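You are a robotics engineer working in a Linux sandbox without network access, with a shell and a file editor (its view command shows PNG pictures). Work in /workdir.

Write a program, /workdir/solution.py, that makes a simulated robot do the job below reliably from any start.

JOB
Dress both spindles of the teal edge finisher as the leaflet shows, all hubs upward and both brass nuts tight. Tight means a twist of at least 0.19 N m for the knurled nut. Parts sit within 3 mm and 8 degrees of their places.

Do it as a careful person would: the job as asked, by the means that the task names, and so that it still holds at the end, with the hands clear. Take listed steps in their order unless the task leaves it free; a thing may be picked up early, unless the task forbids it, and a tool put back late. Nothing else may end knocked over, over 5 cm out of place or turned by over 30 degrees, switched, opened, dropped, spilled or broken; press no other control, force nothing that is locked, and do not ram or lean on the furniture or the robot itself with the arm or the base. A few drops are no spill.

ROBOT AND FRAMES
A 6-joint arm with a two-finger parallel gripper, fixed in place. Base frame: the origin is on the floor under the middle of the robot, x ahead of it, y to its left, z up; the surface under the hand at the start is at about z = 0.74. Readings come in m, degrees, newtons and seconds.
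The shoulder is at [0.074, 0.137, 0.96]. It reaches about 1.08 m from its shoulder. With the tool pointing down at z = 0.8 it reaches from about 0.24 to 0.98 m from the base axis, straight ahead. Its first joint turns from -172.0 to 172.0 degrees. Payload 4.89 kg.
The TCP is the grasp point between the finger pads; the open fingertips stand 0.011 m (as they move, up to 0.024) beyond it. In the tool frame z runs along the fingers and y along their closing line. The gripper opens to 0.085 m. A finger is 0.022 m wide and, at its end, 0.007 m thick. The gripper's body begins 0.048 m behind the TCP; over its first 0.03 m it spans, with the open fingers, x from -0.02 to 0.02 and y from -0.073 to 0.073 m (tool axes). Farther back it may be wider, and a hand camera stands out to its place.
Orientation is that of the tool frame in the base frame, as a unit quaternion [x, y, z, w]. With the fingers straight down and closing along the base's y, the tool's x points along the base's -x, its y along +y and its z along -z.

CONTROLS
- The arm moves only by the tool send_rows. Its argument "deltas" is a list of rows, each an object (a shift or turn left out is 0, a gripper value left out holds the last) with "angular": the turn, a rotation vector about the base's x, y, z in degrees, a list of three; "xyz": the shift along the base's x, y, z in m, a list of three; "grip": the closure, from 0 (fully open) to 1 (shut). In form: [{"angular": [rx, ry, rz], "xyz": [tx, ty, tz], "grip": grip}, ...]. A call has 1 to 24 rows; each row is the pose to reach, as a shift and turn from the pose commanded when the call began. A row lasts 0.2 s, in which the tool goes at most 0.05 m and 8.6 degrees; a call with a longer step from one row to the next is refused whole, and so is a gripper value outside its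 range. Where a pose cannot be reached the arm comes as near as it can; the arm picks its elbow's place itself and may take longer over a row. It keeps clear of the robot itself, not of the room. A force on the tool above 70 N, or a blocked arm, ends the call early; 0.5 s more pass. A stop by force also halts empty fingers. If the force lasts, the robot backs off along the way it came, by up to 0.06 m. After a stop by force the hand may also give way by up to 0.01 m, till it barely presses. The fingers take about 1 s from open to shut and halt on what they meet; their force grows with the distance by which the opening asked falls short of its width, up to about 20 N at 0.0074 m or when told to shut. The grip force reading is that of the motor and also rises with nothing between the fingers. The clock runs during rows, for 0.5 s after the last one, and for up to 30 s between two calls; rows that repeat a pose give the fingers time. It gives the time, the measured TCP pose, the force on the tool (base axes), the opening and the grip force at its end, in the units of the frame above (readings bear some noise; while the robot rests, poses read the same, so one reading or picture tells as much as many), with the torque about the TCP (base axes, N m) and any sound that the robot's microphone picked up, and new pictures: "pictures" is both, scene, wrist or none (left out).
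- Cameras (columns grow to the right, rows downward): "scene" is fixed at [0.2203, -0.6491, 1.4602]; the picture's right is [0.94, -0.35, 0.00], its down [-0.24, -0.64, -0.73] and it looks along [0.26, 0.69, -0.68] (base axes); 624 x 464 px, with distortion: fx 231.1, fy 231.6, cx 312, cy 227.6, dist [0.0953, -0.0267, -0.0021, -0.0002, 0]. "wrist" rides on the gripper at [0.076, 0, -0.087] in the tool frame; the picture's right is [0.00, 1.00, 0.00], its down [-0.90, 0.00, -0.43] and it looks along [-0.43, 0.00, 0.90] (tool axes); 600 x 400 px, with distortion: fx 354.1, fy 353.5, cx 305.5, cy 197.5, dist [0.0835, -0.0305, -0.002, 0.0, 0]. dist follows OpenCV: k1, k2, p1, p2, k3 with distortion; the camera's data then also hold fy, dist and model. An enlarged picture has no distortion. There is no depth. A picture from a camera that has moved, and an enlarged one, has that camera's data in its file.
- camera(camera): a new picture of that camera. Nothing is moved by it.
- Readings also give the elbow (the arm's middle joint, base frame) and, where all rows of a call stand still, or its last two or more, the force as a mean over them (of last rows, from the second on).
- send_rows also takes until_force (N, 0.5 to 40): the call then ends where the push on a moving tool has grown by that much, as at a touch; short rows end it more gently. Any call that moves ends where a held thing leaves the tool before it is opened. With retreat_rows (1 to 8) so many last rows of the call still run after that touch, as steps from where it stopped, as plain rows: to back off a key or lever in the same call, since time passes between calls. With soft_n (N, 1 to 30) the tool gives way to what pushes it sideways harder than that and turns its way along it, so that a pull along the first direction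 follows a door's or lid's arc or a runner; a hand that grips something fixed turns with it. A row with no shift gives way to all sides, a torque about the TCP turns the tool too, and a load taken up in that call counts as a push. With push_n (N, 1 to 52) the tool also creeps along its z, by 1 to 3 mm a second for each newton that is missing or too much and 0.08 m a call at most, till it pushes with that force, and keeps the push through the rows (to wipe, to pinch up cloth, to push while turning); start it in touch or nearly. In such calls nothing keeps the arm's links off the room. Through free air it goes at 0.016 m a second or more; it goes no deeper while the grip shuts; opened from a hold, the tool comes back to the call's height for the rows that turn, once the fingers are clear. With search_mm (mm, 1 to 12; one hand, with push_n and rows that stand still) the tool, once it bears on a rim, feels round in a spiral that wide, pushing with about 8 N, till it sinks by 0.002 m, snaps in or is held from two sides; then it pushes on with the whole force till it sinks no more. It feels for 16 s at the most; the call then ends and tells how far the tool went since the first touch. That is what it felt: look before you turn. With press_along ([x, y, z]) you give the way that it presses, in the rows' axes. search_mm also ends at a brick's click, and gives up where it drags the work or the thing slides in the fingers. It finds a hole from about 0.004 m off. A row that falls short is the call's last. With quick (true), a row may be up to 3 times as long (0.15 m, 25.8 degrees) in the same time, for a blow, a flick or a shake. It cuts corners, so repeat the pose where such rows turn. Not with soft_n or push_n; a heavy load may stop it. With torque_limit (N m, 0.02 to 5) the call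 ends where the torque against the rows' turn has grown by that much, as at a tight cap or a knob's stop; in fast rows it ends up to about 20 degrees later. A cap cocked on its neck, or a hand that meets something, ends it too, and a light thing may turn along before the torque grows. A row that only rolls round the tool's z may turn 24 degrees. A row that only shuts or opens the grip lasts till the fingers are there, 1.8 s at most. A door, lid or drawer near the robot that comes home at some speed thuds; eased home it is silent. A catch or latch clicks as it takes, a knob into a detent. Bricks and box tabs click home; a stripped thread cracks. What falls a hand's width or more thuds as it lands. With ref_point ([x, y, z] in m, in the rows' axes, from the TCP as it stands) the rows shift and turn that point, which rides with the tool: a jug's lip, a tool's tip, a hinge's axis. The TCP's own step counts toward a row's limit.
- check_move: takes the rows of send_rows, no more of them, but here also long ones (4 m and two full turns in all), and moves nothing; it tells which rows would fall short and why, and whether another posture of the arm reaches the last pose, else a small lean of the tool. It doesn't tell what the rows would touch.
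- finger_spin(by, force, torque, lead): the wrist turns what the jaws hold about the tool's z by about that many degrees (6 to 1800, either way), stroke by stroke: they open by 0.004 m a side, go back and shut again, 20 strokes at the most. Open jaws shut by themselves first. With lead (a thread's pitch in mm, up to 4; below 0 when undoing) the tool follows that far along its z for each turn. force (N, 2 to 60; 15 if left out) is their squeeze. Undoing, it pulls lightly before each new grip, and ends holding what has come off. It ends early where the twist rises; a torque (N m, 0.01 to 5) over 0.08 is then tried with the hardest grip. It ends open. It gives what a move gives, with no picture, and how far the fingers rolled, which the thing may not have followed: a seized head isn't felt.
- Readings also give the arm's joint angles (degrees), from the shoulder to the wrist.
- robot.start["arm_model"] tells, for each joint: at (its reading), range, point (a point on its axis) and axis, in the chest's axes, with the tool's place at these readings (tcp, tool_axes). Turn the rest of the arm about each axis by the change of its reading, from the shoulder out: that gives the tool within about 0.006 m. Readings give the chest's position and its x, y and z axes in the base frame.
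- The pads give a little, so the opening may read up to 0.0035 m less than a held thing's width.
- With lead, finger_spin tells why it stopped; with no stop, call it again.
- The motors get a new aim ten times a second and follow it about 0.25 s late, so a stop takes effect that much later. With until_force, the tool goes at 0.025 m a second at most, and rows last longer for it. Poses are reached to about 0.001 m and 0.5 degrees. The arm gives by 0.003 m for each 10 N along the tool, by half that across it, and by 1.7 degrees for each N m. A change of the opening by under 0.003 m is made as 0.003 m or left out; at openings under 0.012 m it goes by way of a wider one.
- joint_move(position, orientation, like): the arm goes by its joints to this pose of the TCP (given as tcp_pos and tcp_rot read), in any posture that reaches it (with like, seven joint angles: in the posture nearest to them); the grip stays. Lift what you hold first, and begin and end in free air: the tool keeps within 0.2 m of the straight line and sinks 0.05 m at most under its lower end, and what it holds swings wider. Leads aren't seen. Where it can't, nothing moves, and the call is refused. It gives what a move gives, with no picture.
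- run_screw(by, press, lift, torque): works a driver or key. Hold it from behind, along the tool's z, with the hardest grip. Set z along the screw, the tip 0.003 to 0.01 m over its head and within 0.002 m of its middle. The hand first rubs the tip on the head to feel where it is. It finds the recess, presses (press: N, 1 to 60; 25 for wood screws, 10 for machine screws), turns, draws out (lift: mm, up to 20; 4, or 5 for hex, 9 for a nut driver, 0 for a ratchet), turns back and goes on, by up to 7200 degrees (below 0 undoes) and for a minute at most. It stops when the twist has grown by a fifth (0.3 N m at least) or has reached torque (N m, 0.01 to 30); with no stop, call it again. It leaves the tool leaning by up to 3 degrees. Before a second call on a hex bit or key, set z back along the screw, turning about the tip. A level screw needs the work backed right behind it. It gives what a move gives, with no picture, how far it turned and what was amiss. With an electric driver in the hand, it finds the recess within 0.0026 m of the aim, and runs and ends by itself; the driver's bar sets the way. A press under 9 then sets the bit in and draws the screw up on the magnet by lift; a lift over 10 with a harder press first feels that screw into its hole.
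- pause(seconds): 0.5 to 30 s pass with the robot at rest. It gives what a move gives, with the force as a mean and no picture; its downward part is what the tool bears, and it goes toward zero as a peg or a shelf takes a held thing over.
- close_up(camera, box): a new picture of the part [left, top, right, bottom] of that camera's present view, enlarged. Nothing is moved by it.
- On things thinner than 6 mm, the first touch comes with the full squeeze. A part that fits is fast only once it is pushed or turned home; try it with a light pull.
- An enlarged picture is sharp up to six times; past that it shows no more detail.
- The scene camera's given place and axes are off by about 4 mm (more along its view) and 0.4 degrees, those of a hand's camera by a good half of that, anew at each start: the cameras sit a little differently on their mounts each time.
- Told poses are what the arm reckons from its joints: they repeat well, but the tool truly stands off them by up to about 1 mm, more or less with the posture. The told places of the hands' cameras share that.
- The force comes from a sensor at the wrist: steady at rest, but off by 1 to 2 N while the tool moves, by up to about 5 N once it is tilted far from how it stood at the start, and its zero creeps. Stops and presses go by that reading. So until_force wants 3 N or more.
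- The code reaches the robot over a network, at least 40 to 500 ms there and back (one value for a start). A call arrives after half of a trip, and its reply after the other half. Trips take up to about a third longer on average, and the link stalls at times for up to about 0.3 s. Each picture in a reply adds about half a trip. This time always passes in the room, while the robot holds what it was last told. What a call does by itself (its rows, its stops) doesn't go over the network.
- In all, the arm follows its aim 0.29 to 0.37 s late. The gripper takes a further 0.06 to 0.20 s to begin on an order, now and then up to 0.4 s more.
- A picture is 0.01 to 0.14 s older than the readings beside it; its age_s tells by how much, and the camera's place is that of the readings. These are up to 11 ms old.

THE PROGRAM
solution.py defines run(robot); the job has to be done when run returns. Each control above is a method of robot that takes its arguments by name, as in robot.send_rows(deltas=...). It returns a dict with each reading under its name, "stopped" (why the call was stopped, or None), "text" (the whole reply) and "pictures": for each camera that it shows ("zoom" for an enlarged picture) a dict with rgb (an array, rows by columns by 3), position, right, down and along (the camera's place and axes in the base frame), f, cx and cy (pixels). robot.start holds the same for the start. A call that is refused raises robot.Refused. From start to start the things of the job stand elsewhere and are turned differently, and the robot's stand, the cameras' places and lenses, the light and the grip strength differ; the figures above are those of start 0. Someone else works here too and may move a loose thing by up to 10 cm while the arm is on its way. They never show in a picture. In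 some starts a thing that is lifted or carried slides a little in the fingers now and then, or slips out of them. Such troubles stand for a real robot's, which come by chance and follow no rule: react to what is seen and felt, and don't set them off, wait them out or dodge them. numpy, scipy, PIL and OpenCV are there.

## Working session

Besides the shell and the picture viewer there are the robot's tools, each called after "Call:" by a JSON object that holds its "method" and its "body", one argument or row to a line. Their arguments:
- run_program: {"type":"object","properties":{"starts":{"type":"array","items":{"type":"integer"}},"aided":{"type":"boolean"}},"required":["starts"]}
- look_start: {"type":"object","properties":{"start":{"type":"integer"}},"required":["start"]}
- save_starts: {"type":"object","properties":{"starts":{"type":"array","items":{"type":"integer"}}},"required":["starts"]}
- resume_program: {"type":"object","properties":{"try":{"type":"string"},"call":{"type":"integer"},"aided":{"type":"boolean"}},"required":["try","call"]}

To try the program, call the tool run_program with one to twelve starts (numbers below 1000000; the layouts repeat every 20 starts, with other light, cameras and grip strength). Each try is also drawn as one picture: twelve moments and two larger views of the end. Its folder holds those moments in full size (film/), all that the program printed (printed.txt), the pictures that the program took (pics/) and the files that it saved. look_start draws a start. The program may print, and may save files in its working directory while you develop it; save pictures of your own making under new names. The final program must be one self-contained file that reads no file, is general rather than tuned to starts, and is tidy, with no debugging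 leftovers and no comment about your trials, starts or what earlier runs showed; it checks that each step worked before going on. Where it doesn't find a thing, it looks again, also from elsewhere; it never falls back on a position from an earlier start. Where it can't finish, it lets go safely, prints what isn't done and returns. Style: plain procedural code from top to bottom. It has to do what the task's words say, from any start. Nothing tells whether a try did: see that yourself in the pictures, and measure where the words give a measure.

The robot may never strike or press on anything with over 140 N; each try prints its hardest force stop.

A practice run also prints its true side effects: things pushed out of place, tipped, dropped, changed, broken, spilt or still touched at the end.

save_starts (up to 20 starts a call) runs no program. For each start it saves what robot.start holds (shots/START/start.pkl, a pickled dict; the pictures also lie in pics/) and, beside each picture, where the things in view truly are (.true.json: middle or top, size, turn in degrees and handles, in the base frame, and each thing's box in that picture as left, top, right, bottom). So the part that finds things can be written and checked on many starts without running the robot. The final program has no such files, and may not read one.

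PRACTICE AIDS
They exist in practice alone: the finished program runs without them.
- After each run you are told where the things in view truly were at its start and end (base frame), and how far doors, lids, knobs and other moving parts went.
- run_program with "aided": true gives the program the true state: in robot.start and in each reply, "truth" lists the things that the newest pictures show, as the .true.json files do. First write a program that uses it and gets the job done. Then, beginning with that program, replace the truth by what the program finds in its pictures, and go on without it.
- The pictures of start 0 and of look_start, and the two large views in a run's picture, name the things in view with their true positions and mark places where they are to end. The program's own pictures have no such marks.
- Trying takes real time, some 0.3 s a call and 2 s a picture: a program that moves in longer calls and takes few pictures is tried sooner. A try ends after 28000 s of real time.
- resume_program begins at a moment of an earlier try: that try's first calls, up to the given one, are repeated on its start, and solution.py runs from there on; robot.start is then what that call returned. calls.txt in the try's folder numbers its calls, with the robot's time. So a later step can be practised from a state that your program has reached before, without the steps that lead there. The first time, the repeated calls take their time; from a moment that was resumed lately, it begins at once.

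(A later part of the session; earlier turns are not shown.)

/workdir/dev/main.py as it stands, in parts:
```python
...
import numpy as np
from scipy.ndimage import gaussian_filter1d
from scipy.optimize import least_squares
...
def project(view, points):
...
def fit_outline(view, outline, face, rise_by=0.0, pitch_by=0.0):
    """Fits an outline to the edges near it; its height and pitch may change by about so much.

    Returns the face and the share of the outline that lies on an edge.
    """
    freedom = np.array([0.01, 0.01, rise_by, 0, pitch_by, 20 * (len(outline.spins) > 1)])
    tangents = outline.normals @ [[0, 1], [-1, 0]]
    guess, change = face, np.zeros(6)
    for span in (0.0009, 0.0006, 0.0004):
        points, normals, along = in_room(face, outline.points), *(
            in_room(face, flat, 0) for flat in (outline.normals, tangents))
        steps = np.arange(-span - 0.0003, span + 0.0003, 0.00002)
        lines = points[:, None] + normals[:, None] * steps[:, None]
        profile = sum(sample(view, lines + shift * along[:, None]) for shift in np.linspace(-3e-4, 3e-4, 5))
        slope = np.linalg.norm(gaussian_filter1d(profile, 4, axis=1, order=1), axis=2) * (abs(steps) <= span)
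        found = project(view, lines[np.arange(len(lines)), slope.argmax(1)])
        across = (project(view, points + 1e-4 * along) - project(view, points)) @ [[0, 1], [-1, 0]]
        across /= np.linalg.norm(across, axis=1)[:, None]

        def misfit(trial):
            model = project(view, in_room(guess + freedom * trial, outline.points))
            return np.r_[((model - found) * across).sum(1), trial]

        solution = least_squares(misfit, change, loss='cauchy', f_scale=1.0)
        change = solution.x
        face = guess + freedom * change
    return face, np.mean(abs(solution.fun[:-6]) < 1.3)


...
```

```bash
                          dressed={'left': [], 'right': []})
    take_over_pose(job)
    job.camera = as_view(robot.start['pictures']['wrist'])
    job.camera.position = job.rotation.inv().apply(job.camera.position - job.pose[:3])
    job.camera.axes = job.rotation.inv().apply(job.camera.axes)
    try:
        get_bearings(job)
        while job.to_do:
            dress(job, *job.to_do[0])
            job.to_do.pop(0)
        print('Both spindles are dressed and both nuts are tight.')
    except Setback as setback:
        print('Stopped:', setback)
        print('Not done:', ', '.join(f'{kind} ({side})' for kind, side in job.to_do))
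E
cat > dev/hooks.py <<'E'


# ---- development hooks
import time as _time, pickle as _pickle, traceback as _tb
_N=[0]; _TRUTH=[None]
def _f(v):
    if isinstance(v,np.ndarray): return str(np.round(v,4).tolist())
    if isinstance(v,(float,np.floating)): return f'{v:.4f}'
    if isinstance(v,(tuple,list)): return '('+', '.join(_f(x) for x in v)+')'
    if isinstance(v,SimpleNamespace): return '{'+', '.join(f'{k}={_f(x)}' for k,x in vars(v).items() if k in('kind','xy','score','floor','drop','spin'))+'}'
    return str(v)
def _trace(name,args=True):
    g=globals()[name]
    def w(*a,**k):
        r=g(*a,**k)
        print(f'  [{_N[0]}] {name}',_f([x for x in a if isinstance(x,str)]) if args else '','->',_f(r))
        return r
    globals()[name]=w
for _n in ('fit_outline','plan_grasp','free_spot','height_on_spindle','measure_held','find_part'): _trace(_n)
_so=search_outline
def search_outline(*a,**k):
    r=_so(*a,**k); print(f'  [{_N[0]}] search {_f(r)}'); return r
class _Robot:
    def __init__(s,r): s.r=r; s.start=r.start; s.Refused=r.Refused
    def __getattr__(s,n):
        def call(**k):
            _N[0]+=1
            r=getattr(s.r,n)(**k)
            if r.get('truth') and n in('camera','close_up'):
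                _TRUTH[0]=r['truth']
                if n=='close_up': print(f'  [{_N[0]}] truth',[(t['name'],t['centre'],t['yaw'],t['tilt']) for t in r['truth'] if 'centre' in t and t['name']!='leaflet'][:4])
            if n=='finger_spin': print(f'  [{_N[0]}] spin',' | '.join(l for l in r['text'].split('\n') if not l.startswith(('joint','elbow','chest','tcp_rot'))))
            elif n=='send_rows' and (r['stopped'] or r.get('sound') or 'until_force' in k or 'grip' in k['deltas'][0]):
                print(f"  [{_N[0]}] t={r['t']} p={r['tcp_pos']} F={r['contact_force']} T={r['wrist_torque']} w={r['gripper_width']} g={r['grasp_force']}",(r['stopped'] or '').replace("the force on the tool changed by as much as was asked; the commanded pose now lies on the row's line, as far along as the tool got",'TOUCH'),r.get('sound') or '')
            return r
        return call
_dress=dress
def dress(job,kind,side):
    print('=====',kind,side,'t',job.reading['t'],'call',_N[0]); return _dress(job,kind,side)
_gb=get_bearings
def get_bearings(job):
    _gb(job)
    print('table',_f(job.table),'spindles',_f(list(job.spindles.values())),'facing',_f(job.facing),'err',_f(job.camera_error),'bounds',_f(job.bounds))
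    for e in job.loose: print('   ',_f(e))
    _pickle.dump({k:v for k,v in vars(job).items() if k not in('robot','camera','reading')},open('job.pkl','wb'))
_run=run
def run(robot):
    try: _run(_Robot(robot))
    except Exception: print(_tb.format_exc())
E
cat > dev/build.sh <<'E'
#!/bin/sh
cd /workdir
if [ "$1" = final ]; then cp dev/main.py solution.py; else cat dev/main.py dev/hooks.py > solution.py; fi
python3 -c "import ast;ast.parse(open('solution.py').read())" && wc -l solution.py
E
chmod +x dev/build.sh
python3 - <<'E'
import re
s=open('/workdir/dev/main.py').read()
s=s.replace("""    sight = along_sight(chart.view, np.dstack([GRID, np.full(GRID.shape[:2], chart.level)]).reshape(-1, 3)[0], 0)
""","")
open('/workdir/dev/main.py','w').write(s)
E
cat > dev/t1.py <<'E'
import sys,glob,json,time,pickle; sys.path.insert(0,'dev')
from main import *
def pic(f):
    c=json.load(open(f.replace('.png','.json'))); c['rgb']=cv2.imread(f)[:,:,::-1].copy(); return c
if __name__=='__main__':
    np.set_printoptions(precision=4,suppress=True,linewidth=150)
    for n,kind,xy in [('003','flange',[0.669,0.329]),('008','bristle wheel',[0.793,0.29]),('013','burnisher',[0.508,0.22]),('018','cotton wheel',[0.509,-0.079]),('023','felt wheel',[0.64,-0.257]),('027','spacer',[0.839,-0.142]),('032','nut',[0.57,0.051])]:
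        v=as_view(pic(f'runs/005_start0/pics/{n}_zoom.png')); t=time.time()
        f,m=search_outline(v,bore(kind),np.r_[xy,0.74+PARTS[kind].height,0,0,0],0.009)
        print(kind,f,round(m,2),*fit_outline(v,bore(kind),f),fit_outline(v,bore(kind),f,0.004,8)[0],round(time.time()-t,2))
    for n,kind,k in [('011','flange',0),('031','flange',1),('051','bristle wheel',0),('071','burnisher',0),('089','cotton wheel',1),('109','felt wheel',1),('127','spacer',1)]:
        v=as_view(pic(f'runs/008_start0/pics/{n}_zoom.png')); p=PARTS[kind]
        top=np.r_[[[0.7173,0.1252],[0.7174,-0.0247]][k],0.95-finger_reach(2*p.hub)-p.grip+p.height]
        f,m=search_outline(v,bore(kind),np.r_[top,0,0,0],0.008)
        print(kind,f,round(m,2),*fit_outline(v,bore(kind),f),*fit_outline(v,bore(kind),f,0.004,8))
    for k,f in enumerate(sorted(glob.glob('runs/007_start0/pics/*zoom.png'))[:10]):
        v=as_view(pic(f)); t=time.time()
        f,m=search_outline(v,circle(COLLAR_RADIUS),np.r_[[[0.716,0.126,0.7925],[0.716,-0.0245,0.7925]][k//5],0,0,0],0.012)
        print(f,round(m,2),*fit_outline(v,circle(COLLAR_RADIUS),f,0.005),round(time.time()-t,2))
    for pose in ([0.95,0,0.77,0,0],[0.97,0,0.77,0,0],[0.93,0,0.965,0,0],[0.96,-0.49,0.78,-28,30],[0.96,-0.49,0.78,-28,25]): print(wrist_joint(np.array(pose)))
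E
python3 dev/t1.py
```

```text
flange [ 0.6713  0.3289  0.754   0.      0.     10.    ] 0.99 [0.6713 0.3288 0.754  0.     0.     8.7715] 1.0 [ 0.6714  0.3288  0.7532  0.     -0.8765  8.7929] 0.08
bristle wheel [0.7945 0.2903 0.77   0.     0.     6.    ] 0.99 [0.7946 0.2904 0.77   0.     0.     6.6997] 1.0 [0.7946 0.2904 0.7697 0.     0.3972 6.6961] 0.08
burnisher [ 0.5097  0.22    0.768   0.      0.     26.    ] 0.79 [ 0.5097  0.22    0.768   0.      0.     23.8435] 1.0 [ 0.5096  0.22    0.7681  0.      0.3784 23.8443] 0.07
cotton wheel [ 0.511  -0.0791  0.768   0.      0.     -6.    ] 0.99 [ 0.511  -0.0792  0.768   0.      0.     -5.6421] 1.0 [ 0.5111 -0.0792  0.7671  0.      1.0393 -5.721 ] 0.08
felt wheel [  0.6427  -0.257    0.766    0.       0.     -10.    ] 0.99 [  0.6427  -0.2569   0.766    0.       0.     -10.765 ] 1.0 [  0.6429  -0.2569   0.765    0.      -0.5905 -10.8396] 0.08
spacer [ 0.8411 -0.1418  0.752   0.      0.     -2.    ] 0.99 [ 0.8411 -0.1417  0.752   0.      0.     -1.2749] 0.7777777777777778 [ 0.8413 -0.1417  0.7502  0.     -5.4372 -1.3668] 0.09
nut [0.5715 0.0514 0.756  0.     0.     0.    ] 0.97 [0.5716 0.0515 0.756  0.     0.     0.    ] 0.9333333333333333 [ 0.5721  0.0515  0.7519  0.     -1.5078  0.    ] 0.04
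flange [0.7197 0.1245 0.9344 0.     0.     2.    ] 0.83 [ 0.7198  0.1245  0.9344  0.      0.     -0.5349] 1.0 [ 0.7192  0.1245  0.9351  0.      0.1226 -0.5123] 1.0
flange [ 0.7183 -0.0241  0.9344  0.      0.      2.    ] 0.81 [ 0.7184 -0.0241  0.9344  0.      0.      0.0876] 1.0 [ 0.7183 -0.0241  0.9345  0.     -0.0977  0.1383] 1.0
bristle wheel [ 0.7177  0.1242  0.937   0.      0.     -2.    ] 0.98 [ 0.7179  0.1242  0.937   0.      0.     -0.3301] 0.8148148148148148 [ 0.7206  0.1242  0.9334  0.     -3.2629 -0.2845] 0.7777777777777778
burnisher [ 0.7188  0.1243  0.9443  0.      0.     -2.    ] 0.99 [ 0.7188  0.1242  0.9443  0.      0.     -0.2815] 0.9814814814814815 [ 0.7193  0.1242  0.9437  0.     -0.3562 -0.2231] 1.0
cotton wheel [ 0.7189 -0.0249  0.937   0.      0.      2.    ] 0.97 [ 0.719  -0.0249  0.937   0.      0.      0.1231] 0.8333333333333334 [ 0.7201 -0.0249  0.9356  0.     -0.9955  0.3785] 0.8703703703703703
felt wheel [ 0.7195 -0.0247  0.937   0.      0.     -2.    ] 0.96 [ 0.7195 -0.0249  0.937   0.      0.     -0.2078] 0.8333333333333334 [ 0.7209 -0.0248  0.9352  0.     -1.6625 -0.3927] 0.8703703703703703
spacer [ 0.72   -0.0253  0.9362  0.      0.      2.    ] 0.81 [ 0.72   -0.0253  0.9362  0.      0.     -0.0319] 0.6851851851851852 [ 0.7221 -0.0254  0.9336  0.     -4.139   0.499 ] 0.8148148148148148
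[0.7194 0.1253 0.7925 0.     0.     0.    ] 0.89 [0.7197 0.1253 0.7926 0.     0.     0.    ] 0.8333333333333334 0.07
[0.7169 0.1231 0.7925 0.     0.     0.    ] 0.86 [0.7172 0.1231 0.7924 0.     0.     0.    ] 0.8 0.05
[0.7169 0.1275 0.7925 0.     0.     0.    ] 0.85 [0.7173 0.1275 0.7921 0.     0.     0.    ] 0.9333333333333333 0.05
[0.7198 0.125  0.7925 0.     0.     0.    ] 0.89 [0.719  0.1249 0.7939 0.     0.     0.    ] 0.85 0.05
[0.7202 0.1253 0.7925 0.     0.     0.    ] 0.98 [0.7202 0.1252 0.791  0.     0.     0.    ] 0.9666666666666667 0.05
[ 0.7196 -0.0254  0.7925  0.      0.      0.    ] 0.83 [ 0.7197 -0.025   0.7925  0.      0.      0.    ] 0.8833333333333333 0.05
[ 0.7173 -0.0271  0.7925  0.      0.      0.    ] 0.81 [ 0.7173 -0.027   0.7925  0.      0.      0.    ] 0.7833333333333333 0.05
[ 0.7172 -0.0221  0.7925  0.      0.      0.    ] 0.86 [ 0.7176 -0.0224  0.7923  0.      0.      0.    ] 0.8833333333333333 0.05
[ 0.7202 -0.0248  0.7925  0.      0.      0.    ] 0.87 [ 0.7195 -0.0249  0.7939  0.      0.      0.    ] 0.8666666666666667 0.05
[ 0.7202 -0.0244  0.7925  0.      0.      0.    ] 0.98 [ 0.7202 -0.0244  0.7909  0.      0.      0.    ] 0.95 0.05
(array([0.851 , 0.0143, 1.012 ]), np.float64(0.7826215993197556))
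(array([0.871, 0.014, 1.012]), np.float64(0.8027802520385983))
(array([0.8311, 0.0146, 1.207 ]), np.float64(0.79977740094536))
(array([ 0.7835, -0.3813,  0.94  ]), np.float64(0.8081774507432862))
(array([ 0.7967, -0.3879,  0.9575]), np.float64(0.8228858188206379))
```

```bash
cd /workdir && python3 - <<'E'
s=open('dev/main.py').read()
old="""        slope = np.linalg.norm(gaussian_filter1d(profile, 4, axis=1, order=1), axis=2) * (abs(steps) <= span)
        found = project(view, lines[np.arange(len(lines)), slope.argmax(1)])
"""
new="""        slope = np.linalg.norm(gaussian_filter1d(profile, 4, axis=1, order=1), axis=2)
        crests = slope * (slope == maximum_filter1d(slope, 7, axis=1)) * (abs(steps) <= span)
        outermost = ((crests >= 0.4 * crests.max(1)[:, None]) * np.arange(len(steps))).argmax(1)
        found = project(view, lines[np.arange(len(lines)), outermost])
"""
assert old in s
s=s.replace(old,new).replace("import gaussian_filter1d","import gaussian_filter1d, maximum_filter1d")
open('dev/main.py','w').write(s)
E
python3 dev/t1.py | head -24
```

```text
flange [ 0.6713  0.3289  0.754   0.      0.     10.    ] 0.99 [0.6713 0.3288 0.754  0.     0.     8.7715] 1.0 [ 0.6714  0.3288  0.7532  0.     -0.8765  8.7929] 0.08
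bristle wheel [0.7945 0.2903 0.77   0.     0.     6.    ] 0.99 [0.7946 0.2904 0.77   0.     0.     6.6997] 1.0 [0.7946 0.2904 0.7697 0.     0.3972 6.6961] 0.08
burnisher [ 0.5097  0.22    0.768   0.      0.     26.    ] 0.79 [ 0.5097  0.22    0.768   0.      0.     23.8822] 0.9629629629629629 [ 0.5096  0.22    0.7681  0.      0.4626 23.8948] 0.08
cotton wheel [ 0.511  -0.0791  0.768   0.      0.     -6.    ] 0.99 [ 0.511  -0.0792  0.768   0.      0.     -5.6421] 1.0 [ 0.5111 -0.0792  0.7671  0.      1.0393 -5.721 ] 0.08
felt wheel [  0.6427  -0.257    0.766    0.       0.     -10.    ] 0.99 [  0.6427  -0.2569   0.766    0.       0.     -10.765 ] 1.0 [  0.6429  -0.2569   0.765    0.      -0.5905 -10.8396] 0.08
spacer [ 0.8411 -0.1418  0.752   0.      0.     -2.    ] 0.99 [ 0.8411 -0.1417  0.752   0.      0.     -1.2522] 0.9259259259259259 [ 0.8413 -0.1417  0.7507  0.     -3.8602 -1.356 ] 0.09
nut [0.5715 0.0514 0.756  0.     0.     0.    ] 0.97 [0.5716 0.0515 0.756  0.     0.     0.    ] 0.9666666666666667 [ 0.572   0.0515  0.7521  0.     -0.9628  0.    ] 0.04
flange [0.7197 0.1245 0.9344 0.     0.     2.    ] 0.83 [ 0.7198  0.1245  0.9344  0.      0.     -0.5335] 0.9814814814814815 [ 0.7192  0.1245  0.9351  0.      0.158  -0.4941] 0.9814814814814815
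flange [ 0.7183 -0.0241  0.9344  0.      0.      2.    ] 0.81 [ 0.7184 -0.0241  0.9344  0.      0.      0.1203] 0.9814814814814815 [ 0.7183 -0.0241  0.9345  0.     -0.1198  0.2026] 0.9814814814814815
bristle wheel [ 0.7177  0.1242  0.937   0.      0.     -2.    ] 0.98 [ 0.7179  0.1242  0.937   0.      0.     -0.3399] 0.9074074074074074 [ 0.7186  0.1242  0.9361  0.     -0.5868 -0.2317] 0.9444444444444444
burnisher [ 0.7188  0.1243  0.9443  0.      0.     -2.    ] 0.99 [ 0.7188  0.1242  0.9443  0.      0.     -0.2815] 0.9814814814814815 [ 0.7193  0.1242  0.9437  0.     -0.3562 -0.2231] 1.0
cotton wheel [ 0.7189 -0.0249  0.937   0.      0.      2.    ] 0.97 [ 0.719  -0.0249  0.937   0.      0.      0.1044] 0.9444444444444444 [ 0.7193 -0.0249  0.9365  0.     -0.071   0.2   ] 0.9629629629629629
felt wheel [ 0.7195 -0.0247  0.937   0.      0.     -2.    ] 0.96 [ 0.7195 -0.0249  0.937   0.      0.     -0.3073] 0.9074074074074074 [ 0.7199 -0.0248  0.9365  0.     -0.3764 -0.1096] 0.9259259259259259
spacer [ 0.72   -0.0253  0.9362  0.      0.      2.    ] 0.81 [ 0.72   -0.0253  0.9362  0.      0.      1.1166] 0.8888888888888888 [ 0.7193 -0.0253  0.9372  0.     -0.4092  0.62  ] 0.9074074074074074
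[0.7194 0.1253 0.7925 0.     0.     0.    ] 0.89 [0.7197 0.1253 0.7926 0.     0.     0.    ] 0.8166666666666667 0.05
[0.7169 0.1231 0.7925 0.     0.     0.    ] 0.86 [0.7172 0.1232 0.7926 0.     0.     0.    ] 0.8666666666666667 0.05
[0.7169 0.1275 0.7925 0.     0.     0.    ] 0.85 [0.7173 0.1275 0.7923 0.     0.     0.    ] 0.9166666666666666 0.05
[0.7198 0.125  0.7925 0.     0.     0.    ] 0.89 [0.719  0.1249 0.794  0.     0.     0.    ] 0.8833333333333333 0.05
[0.7202 0.1253 0.7925 0.     0.     0.    ] 0.98 [0.7202 0.1252 0.7913 0.     0.     0.    ] 0.9333333333333333 0.05
[ 0.7196 -0.0254  0.7925  0.      0.      0.    ] 0.83 [ 0.7197 -0.025   0.7928  0.      0.      0.    ] 0.85 0.05
[ 0.7173 -0.0271  0.7925  0.      0.      0.    ] 0.81 [ 0.7172 -0.0269  0.7928  0.      0.      0.    ] 0.8666666666666667 0.05
[ 0.7172 -0.0221  0.7925  0.      0.      0.    ] 0.86 [ 0.7176 -0.0224  0.7926  0.      0.      0.    ] 0.9 0.05
[ 0.7202 -0.0248  0.7925  0.      0.      0.    ] 0.87 [ 0.7195 -0.0249  0.794   0.      0.      0.    ] 0.9 0.05
[ 0.7202 -0.0244  0.7925  0.      0.      0.    ] 0.98 [ 0.7202 -0.0244  0.791   0.      0.      0.    ] 0.95 0.05
```

```bash
cd /workdir && dev/build.sh
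```

```text
833 solution.py
```

Call:
{"method": "run_program", "body": {
  "starts": [200,201,207,208],
  "aided": true
}}

```text
start 200: the program ran to its end; ended at 825 s after 350 calls; force stops 0; side effects: none; picture: runs/013_start200/film.png
truly, at the start (base frame, m): steel flange middle [0.669, 0.329, 0.747], turned 99.0 degrees; bristle wheel middle [0.792, 0.291, 0.755], turned 97.0 degrees; grooved burnisher middle [0.508, 0.22, 0.754], turned -126.0 degrees; steel flange middle [0.862, 0.051, 0.747], turned 63.0 degrees; cotton wheel middle [0.509, -0.079, 0.754], turned 144.0 degrees; felt wheel middle [0.64, -0.257, 0.753], turned 19.0 degrees; spacer middle [0.839, -0.142, 0.746], turned -151.0 degrees; knurled nut middle [0.774, 0.468, 0.748], turned -72.0 degrees; knurled nut middle [0.57, 0.051, 0.748], turned 68.0 degrees
truly, at the end (base frame, m): bristle wheel middle [0.717, 0.125, 0.831], turned 90.0 degrees; grooved burnisher middle [0.717, 0.125, 0.86], turned -150.0 degrees; cotton wheel middle [0.717, -0.025, 0.83], turned 150.0 degrees; felt wheel middle [0.717, -0.025, 0.857], turned 30.0 degrees; spacer middle [0.717, -0.025, 0.876], turned -150.0 degrees; knurled nut middle [0.774, 0.468, 0.748], turned -72.0 degrees; knurled nut middle [0.717, 0.125, 0.882], turned 77.0 degrees; leaflet middle [1.017, 0.394, 0.873], turned -85.0 degrees
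 0.4687, 0.7664, 33.2931, 0.0]
  [334] t=790.1 p=[0.7744, 0.4687, 0.9652] F=[0.1, -0.1, 0.1] T=[0.0, 0.0, -0.01] w=0.046 g=0.0  
  [335] t=795.7 p=[0.7742, 0.4691, 0.8462] F=[0.4, 0.1, 0.6] T=[-0.02, 0.06, -0.01] w=0.046 g=0.1  
  [336] t=799.9 p=[0.7742, 0.4689, 0.7666] F=[0.4, 0.1, 0.7] T=[-0.03, 0.06, 0.0] w=0.046 g=0.0  
  [337] truth [('steel flange', [0.717, 0.125, 0.809], 89.0, 0), ('bristle wheel', [0.717, 0.125, 0.831], 90.0, 0), ('grooved burnisher', [0.717, 0.125, 0.86], -150.0, 0), ('steel flange', [0.717, -0.025, 0.809], 30.0, 0)]
  [337] search ([0.7736, 0.4689, 0.7557, 0.0, 0.0, 0.0], 0.9597)
  [337] fit_outline () -> ([0.7736, 0.4688, 0.7557, 0.0, 0.0, 0.0], 0.5000)
Trying again: the nut is not between the fingers
  [338] t=801.4 p=[0.7742, 0.4689, 0.7667] F=[0.3, 0.0, 0.0] T=[0.0, 0.06, 0.01] w=0.0589 g=0.1  
  [341] t=806.5 p=[0.7741, 0.4691, 0.965] F=[0.5, 0.2, -0.3] T=[-0.02, 0.07, -0.01] w=0.0846 g=0.1  
solution.py:191: RuntimeWarning: overflow encountered in cast
  pixels = project(view, points).astype(np.float32)
  [343] truth [('steel flange', [0.717, 0.125, 0.809], 89.0, 0), ('bristle wheel', [0.717, 0.125, 0.831], 90.0, 0), ('grooved burnisher', [0.717, 0.125, 0.86], -150.0, 0), ('steel flange', [0.717, -0.025, 0.809], 30.0, 0)]
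  [343] search ([0.7736, 0.4688, 0.7557, 0.0, 0.0, 0.0], 0.9361)
  [343] fit_outline () -> ([0.7737, 0.4688, 0.7557, 0.0, 0.0, 0.0], 1.0000)
  [343] find_part (nut) -> ({kind=nut, xy=[0.7737, 0.4688], floor=0.7397, score=0.8979}, [0.7737, 0.4688, 0.7557, 0.0, 0.0, 0.0])
  [343] plan_grasp () -> [0.7737, 0.4688, 0.7664, 33.2976, 0.0]
  [345] t=810.4 p=[0.7741, 0.4691, 0.965] F=[0.7, -0.2, 0.4] T=[0.03, 0.1, -0.02] w=0.046 g=0.0  
  [346] t=816.0 p=[0.7743, 0.4686, 0.8463] F=[0.3, 0.1, 0.4] T=[-0.02, 0.04, 0.0] w=0.046 g=0.1  
  [347] t=820.1 p=[0.7742, 0.4686, 0.7673] F=[-0.1, 0.3, 0.4] T=[-0.04, -0.02, 0.0] w=0.046 g=0.2  
  [348] truth [('steel flange', [0.717, 0.125, 0.809], 89.0, 0), ('bristle wheel', [0.717, 0.125, 0.831], 90.0, 0), ('grooved burnisher', [0.717, 0.125, 0.86], -150.0, 0), ('steel flange', [0.717, -0.025, 0.809], 30.0, 0)]
  [348] search ([0.7734, 0.4688, 0.7557, 0.0, 0.0, 0.0], 0.9617)
  [348] fit_outline () -> ([0.7734, 0.4688, 0.7557, 0.0, 0.0, 0.0], 0.5833)
Trying again: the nut is not between the fingers
  [349] t=821.8 p=[0.7742, 0.4686, 0.7674] F=[0.1, 0.5, -0.1] T=[-0.07, 0.01, 0.0] w=0.0589 g=0.0  
Stopped: the nut could not be fitted on the right spindle
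Not done: nut (right)

start 201: the program ran to its end; ended at 1126 s after 262 calls; force stops 0; side effects: none; picture: runs/013_start201/film.png
truly, at the start (base frame, m): steel flange middle [0.544, 0.062, 0.747], turned 3.0 degrees; bristle wheel middle [0.694, 0.087, 0.755], turned -19.0 degrees; grooved burnisher middle [0.584, 0.305, 0.754], turned -106.0 degrees; steel flange middle [0.47, -0.588, 0.747], turned 153.0 degrees; cotton wheel middle [0.859, -0.47, 0.754], turned -92.0 degrees; felt wheel middle [0.382, -0.141, 0.753], turned 101.0 degrees; spacer middle [0.845, -0.329, 0.746], turned -21.0 degrees; knurled nut middle [0.362, 0.109, 0.748], turned -161.0 degrees; knurled nut middle [0.522, -0.5, 0.748], turned 139.0 degrees
truly, at the end (base frame, m): bristle wheel middle [0.617, -0.075, 0.831], turned -30.0 degrees; grooved burnisher middle [0.617, -0.075, 0.86], turned -150.0 degrees; cotton wheel middle [0.617, -0.225, 0.83], turned -90.0 degrees; felt wheel middle [0.617, -0.225, 0.857], turned 90.0 degrees; spacer middle [0.617, -0.225, 0.876], turned -29.0 degrees; knurled nut middle [0.617, -0.225, 0.89], turned 157.0 degrees; knurled nut middle [0.617, -0.075, 0.882], turned 179.0 degrees
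9538, -21.9819, -8.0, 0.0], 0.6636)
  [249] search ([0.6173, -0.2255, 0.9537, -21.9819, 8.0, 0.0], 0.6069)
  [249] search ([0.6214, -0.2272, 0.9487, -21.9819, 0.0, 0.0], 0.8071)
  [249] search ([0.6211, -0.2271, 0.9494, -21.9819, -8.0, 0.0], 0.8194)
  [249] search ([0.6214, -0.2272, 0.948, -21.9819, 8.0, 0.0], 0.5718)
  [249] fit_outline () -> ([0.6186, -0.226, 0.9525, -21.9819, -0.1604, 0.0], 1.0000)
  [249] measure_held () -> [0.6186, -0.226, 0.9525, -21.9819, -0.1604, 0.0]
  [251] t=819.1 p=[0.6155, -0.2245, 0.9175] F=[-1.1, 0.7, 1.2] T=[-0.21, -0.2, -0.03] w=0.0339 g=20.9 stopped in row 18: TOUCH 
  [252] t=820.5 p=[0.6155, -0.2245, 0.9175] F=[-0.9, 1.2, 0.8] T=[-0.2, -0.14, -0.03] w=0.0472 g=0.1  
  [254] spin t: 890.0 | tcp_pos: [0.6172, -0.2249, 0.9143] | contact_force: [-0.8, -0.3, 1.3] | mean force: [-0.64, -0.29, 0.7] | wrist_torque: [0.03, -0.14, -0.02] | gripper_width: 0.0511 | grasp_force: 0.0 | fingers rolled: 1060.0 | strokes: 7
  [255] spin t: 956.6 | tcp_pos: [0.6186, -0.2246, 0.9109] | contact_force: [0.3, 0.5, 0.9] | mean force: [-0.1, 0.35, 0.68] | wrist_torque: [-0.09, 0.05, -0.04] | gripper_width: 0.0511 | grasp_force: 0.0 | fingers rolled: 900.0 | strokes: 6
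  [256] spin t: 1019.8 | tcp_pos: [0.6171, -0.2252, 0.9104] | contact_force: [-1.0, 0.3, -0.2] | mean force: [-0.51, 0.17, -0.01] | wrist_torque: [-0.04, -0.15, -0.03] | gripper_width: 0.0511 | grasp_force: 0.0 | fingers rolled: 730.0 | strokes: 6
  [257] spin t: 1087.1 | tcp_pos: [0.617, -0.2255, 0.9108] | contact_force: [-0.5, -0.1, 0.5] | mean force: [-0.57, -0.24, 0.4] | wrist_torque: [0.01, -0.08, -0.03] | gripper_width: 0.0515 | grasp_force: 0.2 | fingers rolled: 387.0 | strokes: 7 | stopped: it turns too hard, or the strokes slip, at about 0.27 N m
  [258] spin t: 1120.5 | tcp_pos: [0.617, -0.2253, 0.9107] | contact_force: [-0.8, 0.1, 0.1] | mean force: [-0.81, 0.36, 0.2] | wrist_torque: [0.0, -0.12, -0.03] | gripper_width: 0.0511 | grasp_force: 0.0 | fingers rolled: 126.0 | strokes: 4 | stopped: the twist at the wrist rose to the torque asked for
  [261] t=1126.0 p=[0.5893, -0.2136, 0.9643] F=[-0.2, -0.7, 0.3] T=[0.12, -0.05, -0.04] w=0.085 g=0.1  
  [262] truth [('steel flange', [0.617, -0.075, 0.809], 30.0, 0), ('bristle wheel', [0.617, -0.075, 0.831], -30.0, 0), ('grooved burnisher', [0.617, -0.075, 0.86], -150.0, 0), ('steel flange', [0.617, -0.225, 0.809], -150.0, 0)]
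  [262] height_on_spindle (nut, right) -> 0.8815
Both spindles are dressed and both nuts are tight.

start 207: the program ran to its end; ended at 349 s after 172 calls; force stops 0; side effects: none; picture: runs/013_start207/film.png
truly, at the start (base frame, m): steel flange middle [0.818, 0.384, 0.747], turned 138.0 degrees; bristle wheel middle [0.792, 0.261, 0.755], turned -33.0 degrees; grooved burnisher middle [0.643, 0.17, 0.754], turned 122.0 degrees; steel flange middle [0.653, 0.027, 0.747], turned 125.0 degrees; cotton wheel middle [0.958, -0.487, 0.754], turned 90.0 degrees; felt wheel middle [0.99, -0.177, 0.753], turned 34.0 degrees; spacer middle [0.735, -0.511, 0.746], turned 66.0 degrees; knurled nut middle [0.785, 0.146, 0.748], turned 171.0 degrees; knurled nut middle [0.909, -0.08, 0.748], turned -82.0 degrees
truly, at the end (base frame, m): steel flange middle [0.817, -0.125, 0.809], turned 150.0 degrees; bristle wheel middle [0.817, 0.025, 0.831], turned -27.0 degrees; grooved burnisher middle [0.643, 0.17, 0.754], turned 122.0 degrees; cotton wheel middle [0.958, -0.487, 0.754], turned 90.0 degrees; felt wheel middle [0.99, -0.177, 0.753], turned 34.0 degrees; spacer middle [0.735, -0.511, 0.746], turned 66.0 degrees; knurled nut middle [0.785, 0.146, 0.748], turned 171.0 degrees; knurled nut middle [0.909, -0.08, 0.748], turned -82.0 degrees; leaflet middle [1.04, 0.241, 0.873], turned -77.0 degrees
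l flange', [0.817, -0.125, 0.809], 150.0, 0), ('bristle wheel', [0.818, 0.025, 0.936], -29.0, 0), ('grooved burnisher', [0.643, 0.17, 0.754], 122.0, 0), ('steel flange', [0.817, 0.025, 0.809], 150.0, 0)]
  [144] search ([0.8179, 0.0254, 0.951, 23.1516, 0.0, -22.0], 0.9659)
  [144] search ([0.8179, 0.0254, 0.9511, 23.1516, -8.0, -18.0], 0.6346)
  [144] search ([0.8179, 0.0252, 0.951, 23.1516, 8.0, -22.0], 0.7497)
  [144] search ([0.8215, 0.0269, 0.946, 23.1516, 0.0, -22.0], 0.9133)
  [144] search ([0.8211, 0.0267, 0.9465, 23.1516, -8.0, -22.0], 0.8386)
  [144] search ([0.8213, 0.027, 0.9454, 23.1516, 8.0, -22.0], 0.5935)
  [144] fit_outline () -> ([0.819, 0.0258, 0.9497, 23.1516, 0.0029, -22.5203], 1.0000)
  [144] measure_held () -> [0.819, 0.0258, 0.9497, 23.1516, 0.0029, -22.5203]
  [146] t=308.2 p=[0.8167, 0.0246, 0.8938] F=[0.2, -0.3, -0.6] T=[0.04, 0.06, 0.01] w=0.0357 g=32.3  
  [147] t=311.4 p=[0.817, 0.0247, 0.8643] F=[-0.1, -0.6, 1.2] T=[0.07, -0.01, 0.01] w=0.0357 g=31.7 stopped in row 13: TOUCH 
  [150] t=315.6 p=[0.8167, 0.0247, 0.8642] F=[1.0, -0.8, 0.2] T=[0.15, 0.08, -0.04] w=0.0357 g=31.5 stopped in row 4: TOUCH 
  [153] t=320.0 p=[0.8166, 0.0245, 0.864] F=[0.3, 0.0, 0.5] T=[0.0, -0.01, 0.01] w=0.0357 g=31.4 stopped in row 4: TOUCH 
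  [156] t=324.3 p=[0.8168, 0.0244, 0.8664] F=[0.5, 0.1, -0.5] T=[0.02, -0.06, -0.07] w=0.0357 g=31.7 stopped in row 2: TOUCH 
  [159] t=329.0 p=[0.8167, 0.0249, 0.8669] F=[1.7, 0.2, -3.8] T=[0.25, 0.06, 0.09] w=0.036 g=31.8 stopped in row 3: TOUCH 
  [162] t=333.3 p=[0.8174, 0.0249, 0.8719] F=[0.2, -0.2, -0.4] T=[0.2, -0.14, -0.08] w=0.0357 g=31.9 stopped in row 1: TOUCH 
  [165] t=337.9 p=[0.8173, 0.0249, 0.8715] F=[-0.1, 1.1, -1.2] T=[0.03, 0.37, 0.06] w=0.0357 g=31.9 stopped in row 1: TOUCH 
  [168] t=342.6 p=[0.8174, 0.0254, 0.8753] F=[0.6, 0.1, -0.1] T=[0.14, -0.02, -0.02] w=0.0357 g=31.4 stopped in row 1: TOUCH 
  [171] t=347.5 p=[0.8173, 0.0248, 0.8781] F=[1.7, -0.5, -0.9] T=[0.07, -0.16, 0.04] w=0.0357 g=31.5 stopped in row 1: TOUCH 
Trying again: the bristle wheel does not go on the spindle
  [172] t=349.0 p=[0.8166, 0.025, 0.9521] F=[0.5, -0.7, -0.6] T=[0.09, 0.09, -0.01] w=0.0 g=25.8 stopped in row 4: the held thing left the tool; the commanded pose is now the measured one 
Stopped: stopped in row 4: the held thing left the tool; the commanded pose is now the measured one
Not done: bristle wheel (left), burnisher (left), cotton wheel (right), felt wheel (right), spacer (right), nut (left), nut (right)

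start 208: the program ran to its end; ended at 993 s after 359 calls; force stops 0; side effects: none; picture: runs/013_start208/film.png
truly, at the start (base frame, m): steel flange middle [0.798, 0.189, 0.747], turned 94.0 degrees; bristle wheel middle [0.603, 0.019, 0.755], turned -61.0 degrees; grooved burnisher middle [0.772, 0.316, 0.754], turned -43.0 degrees; steel flange middle [0.911, -0.525, 0.747], turned -11.0 degrees; cotton wheel middle [0.964, -0.325, 0.754], turned -59.0 degrees; felt wheel middle [0.569, -0.405, 0.753], turned 118.0 degrees; spacer middle [0.763, -0.373, 0.746], turned 87.0 degrees; knurled nut middle [0.701, -0.175, 0.748], turned -67.0 degrees; knurled nut middle [0.706, -0.251, 0.748], turned 137.0 degrees
truly, at the end (base frame, m): bristle wheel middle [0.817, -0.025, 0.831], turned -90.0 degrees; grooved burnisher middle [0.817, -0.025, 0.86], turned -90.0 degrees; cotton wheel middle [0.817, -0.175, 0.83], turned -30.0 degrees; felt wheel middle [0.817, -0.175, 0.857], turned 150.0 degrees; spacer middle [0.817, -0.175, 0.876], turned 90.0 degrees; knurled nut middle [0.817, -0.175, 0.891], turned -54.0 degrees; knurled nut middle [0.817, -0.025, 0.882], turned 155.0 degrees; leaflet middle [1.007, 0.14, 0.873], turned -82.0 degrees
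  [343] search ([0.6999, -0.1747, 0.7558, 0.0, 0.0, 0.0], 0.9565)
  [343] fit_outline () -> ([0.6999, -0.1747, 0.7558, 0.0, 0.0, 0.0], 0.9333)
  [345] t=806.5 p=[0.6995, -0.1752, 0.7666] F=[-0.2, 0.2, 0.8] T=[-0.01, -0.01, 0.01] w=0.0336 g=38.8  
  [348] truth [('steel flange', [0.817, -0.175, 0.809], 92.0, 0), ('bristle wheel', [0.817, -0.025, 0.831], -90.0, 0), ('grooved burnisher', [0.817, -0.025, 0.86], -90.0, 0), ('steel flange', [0.817, -0.025, 0.809], 30.0, 0)]
  [348] search ([0.8175, -0.175, 0.9535, -13.033, 0.0, 0.0], 0.8881)
  [348] search ([0.8171, -0.1748, 0.9535, -13.033, -8.0, 0.0], 0.6359)
  [348] search ([0.8178, -0.1749, 0.9534, -13.033, 8.0, 0.0], 0.6102)
  [348] search ([0.8211, -0.1759, 0.9485, -13.033, 0.0, 0.0], 0.8313)
  [348] search ([0.8208, -0.1758, 0.949, -13.033, -8.0, 0.0], 0.7580)
  [348] search ([0.8209, -0.1761, 0.948, -13.033, 8.0, 0.0], 0.5241)
  [348] fit_outline () -> ([0.8186, -0.1753, 0.952, -13.033, 0.0422, 0.0], 1.0000)
  [348] measure_held () -> [0.8186, -0.1753, 0.952, -13.033, 0.0422, 0.0]
  [350] t=816.0 p=[0.816, -0.1748, 0.9183] F=[-0.3, -0.1, 0.8] T=[0.02, -0.07, 0.02] w=0.0336 g=38.4 stopped in row 18: TOUCH 
  [351] t=817.3 p=[0.816, -0.1747, 0.9183] F=[-0.3, 0.1, 0.5] T=[-0.02, -0.04, 0.01] w=0.0468 g=0.0  
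  [353] spin t: 886.9 | tcp_pos: [0.8174, -0.175, 0.9144] | contact_force: [-0.3, 0.1, -0.1] | mean force: [-0.31, 0.11, 0.08] | wrist_torque: [-0.02, -0.02, 0.03] | gripper_width: 0.0508 | grasp_force: 0.1 | fingers rolled: 1060.0 | strokes: 7
  [354] spin t: 952.7 | tcp_pos: [0.8169, -0.1753, 0.911] | contact_force: [-0.2, 0.3, 0.2] | mean force: [-0.29, 0.21, 0.0] | wrist_torque: [-0.05, -0.01, 0.02] | gripper_width: 0.0508 | grasp_force: 0.1 | fingers rolled: 900.0 | strokes: 6
  [355] spin t: 989.0 | tcp_pos: [0.8173, -0.1752, 0.911] | contact_force: [-0.2, -0.1, 0.2] | mean force: [-0.37, -0.04, 0.16] | wrist_torque: [0.0, -0.02, 0.02] | gripper_width: 0.0508 | grasp_force: 0.1 | fingers rolled: 181.0 | strokes: 4 | stopped: the twist at the wrist rose to the torque asked for
  [358] t=993.1 p=[0.7878, -0.1686, 0.9645] F=[-0.1, -0.3, 0.2] T=[0.05, -0.01, 0.03] w=0.0852 g=0.0  
  [359] truth [('steel flange', [0.817, -0.175, 0.809], 92.0, 0), ('bristle wheel', [0.817, -0.025, 0.831], -90.0, 0), ('grooved burnisher', [0.817, -0.025, 0.86], -90.0, 0), ('steel flange', [0.817, -0.025, 0.809], 30.0, 0)]
  [359] height_on_spindle (nut, right) -> 0.8818
Both spindles are dressed and both nuts are tight.
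```

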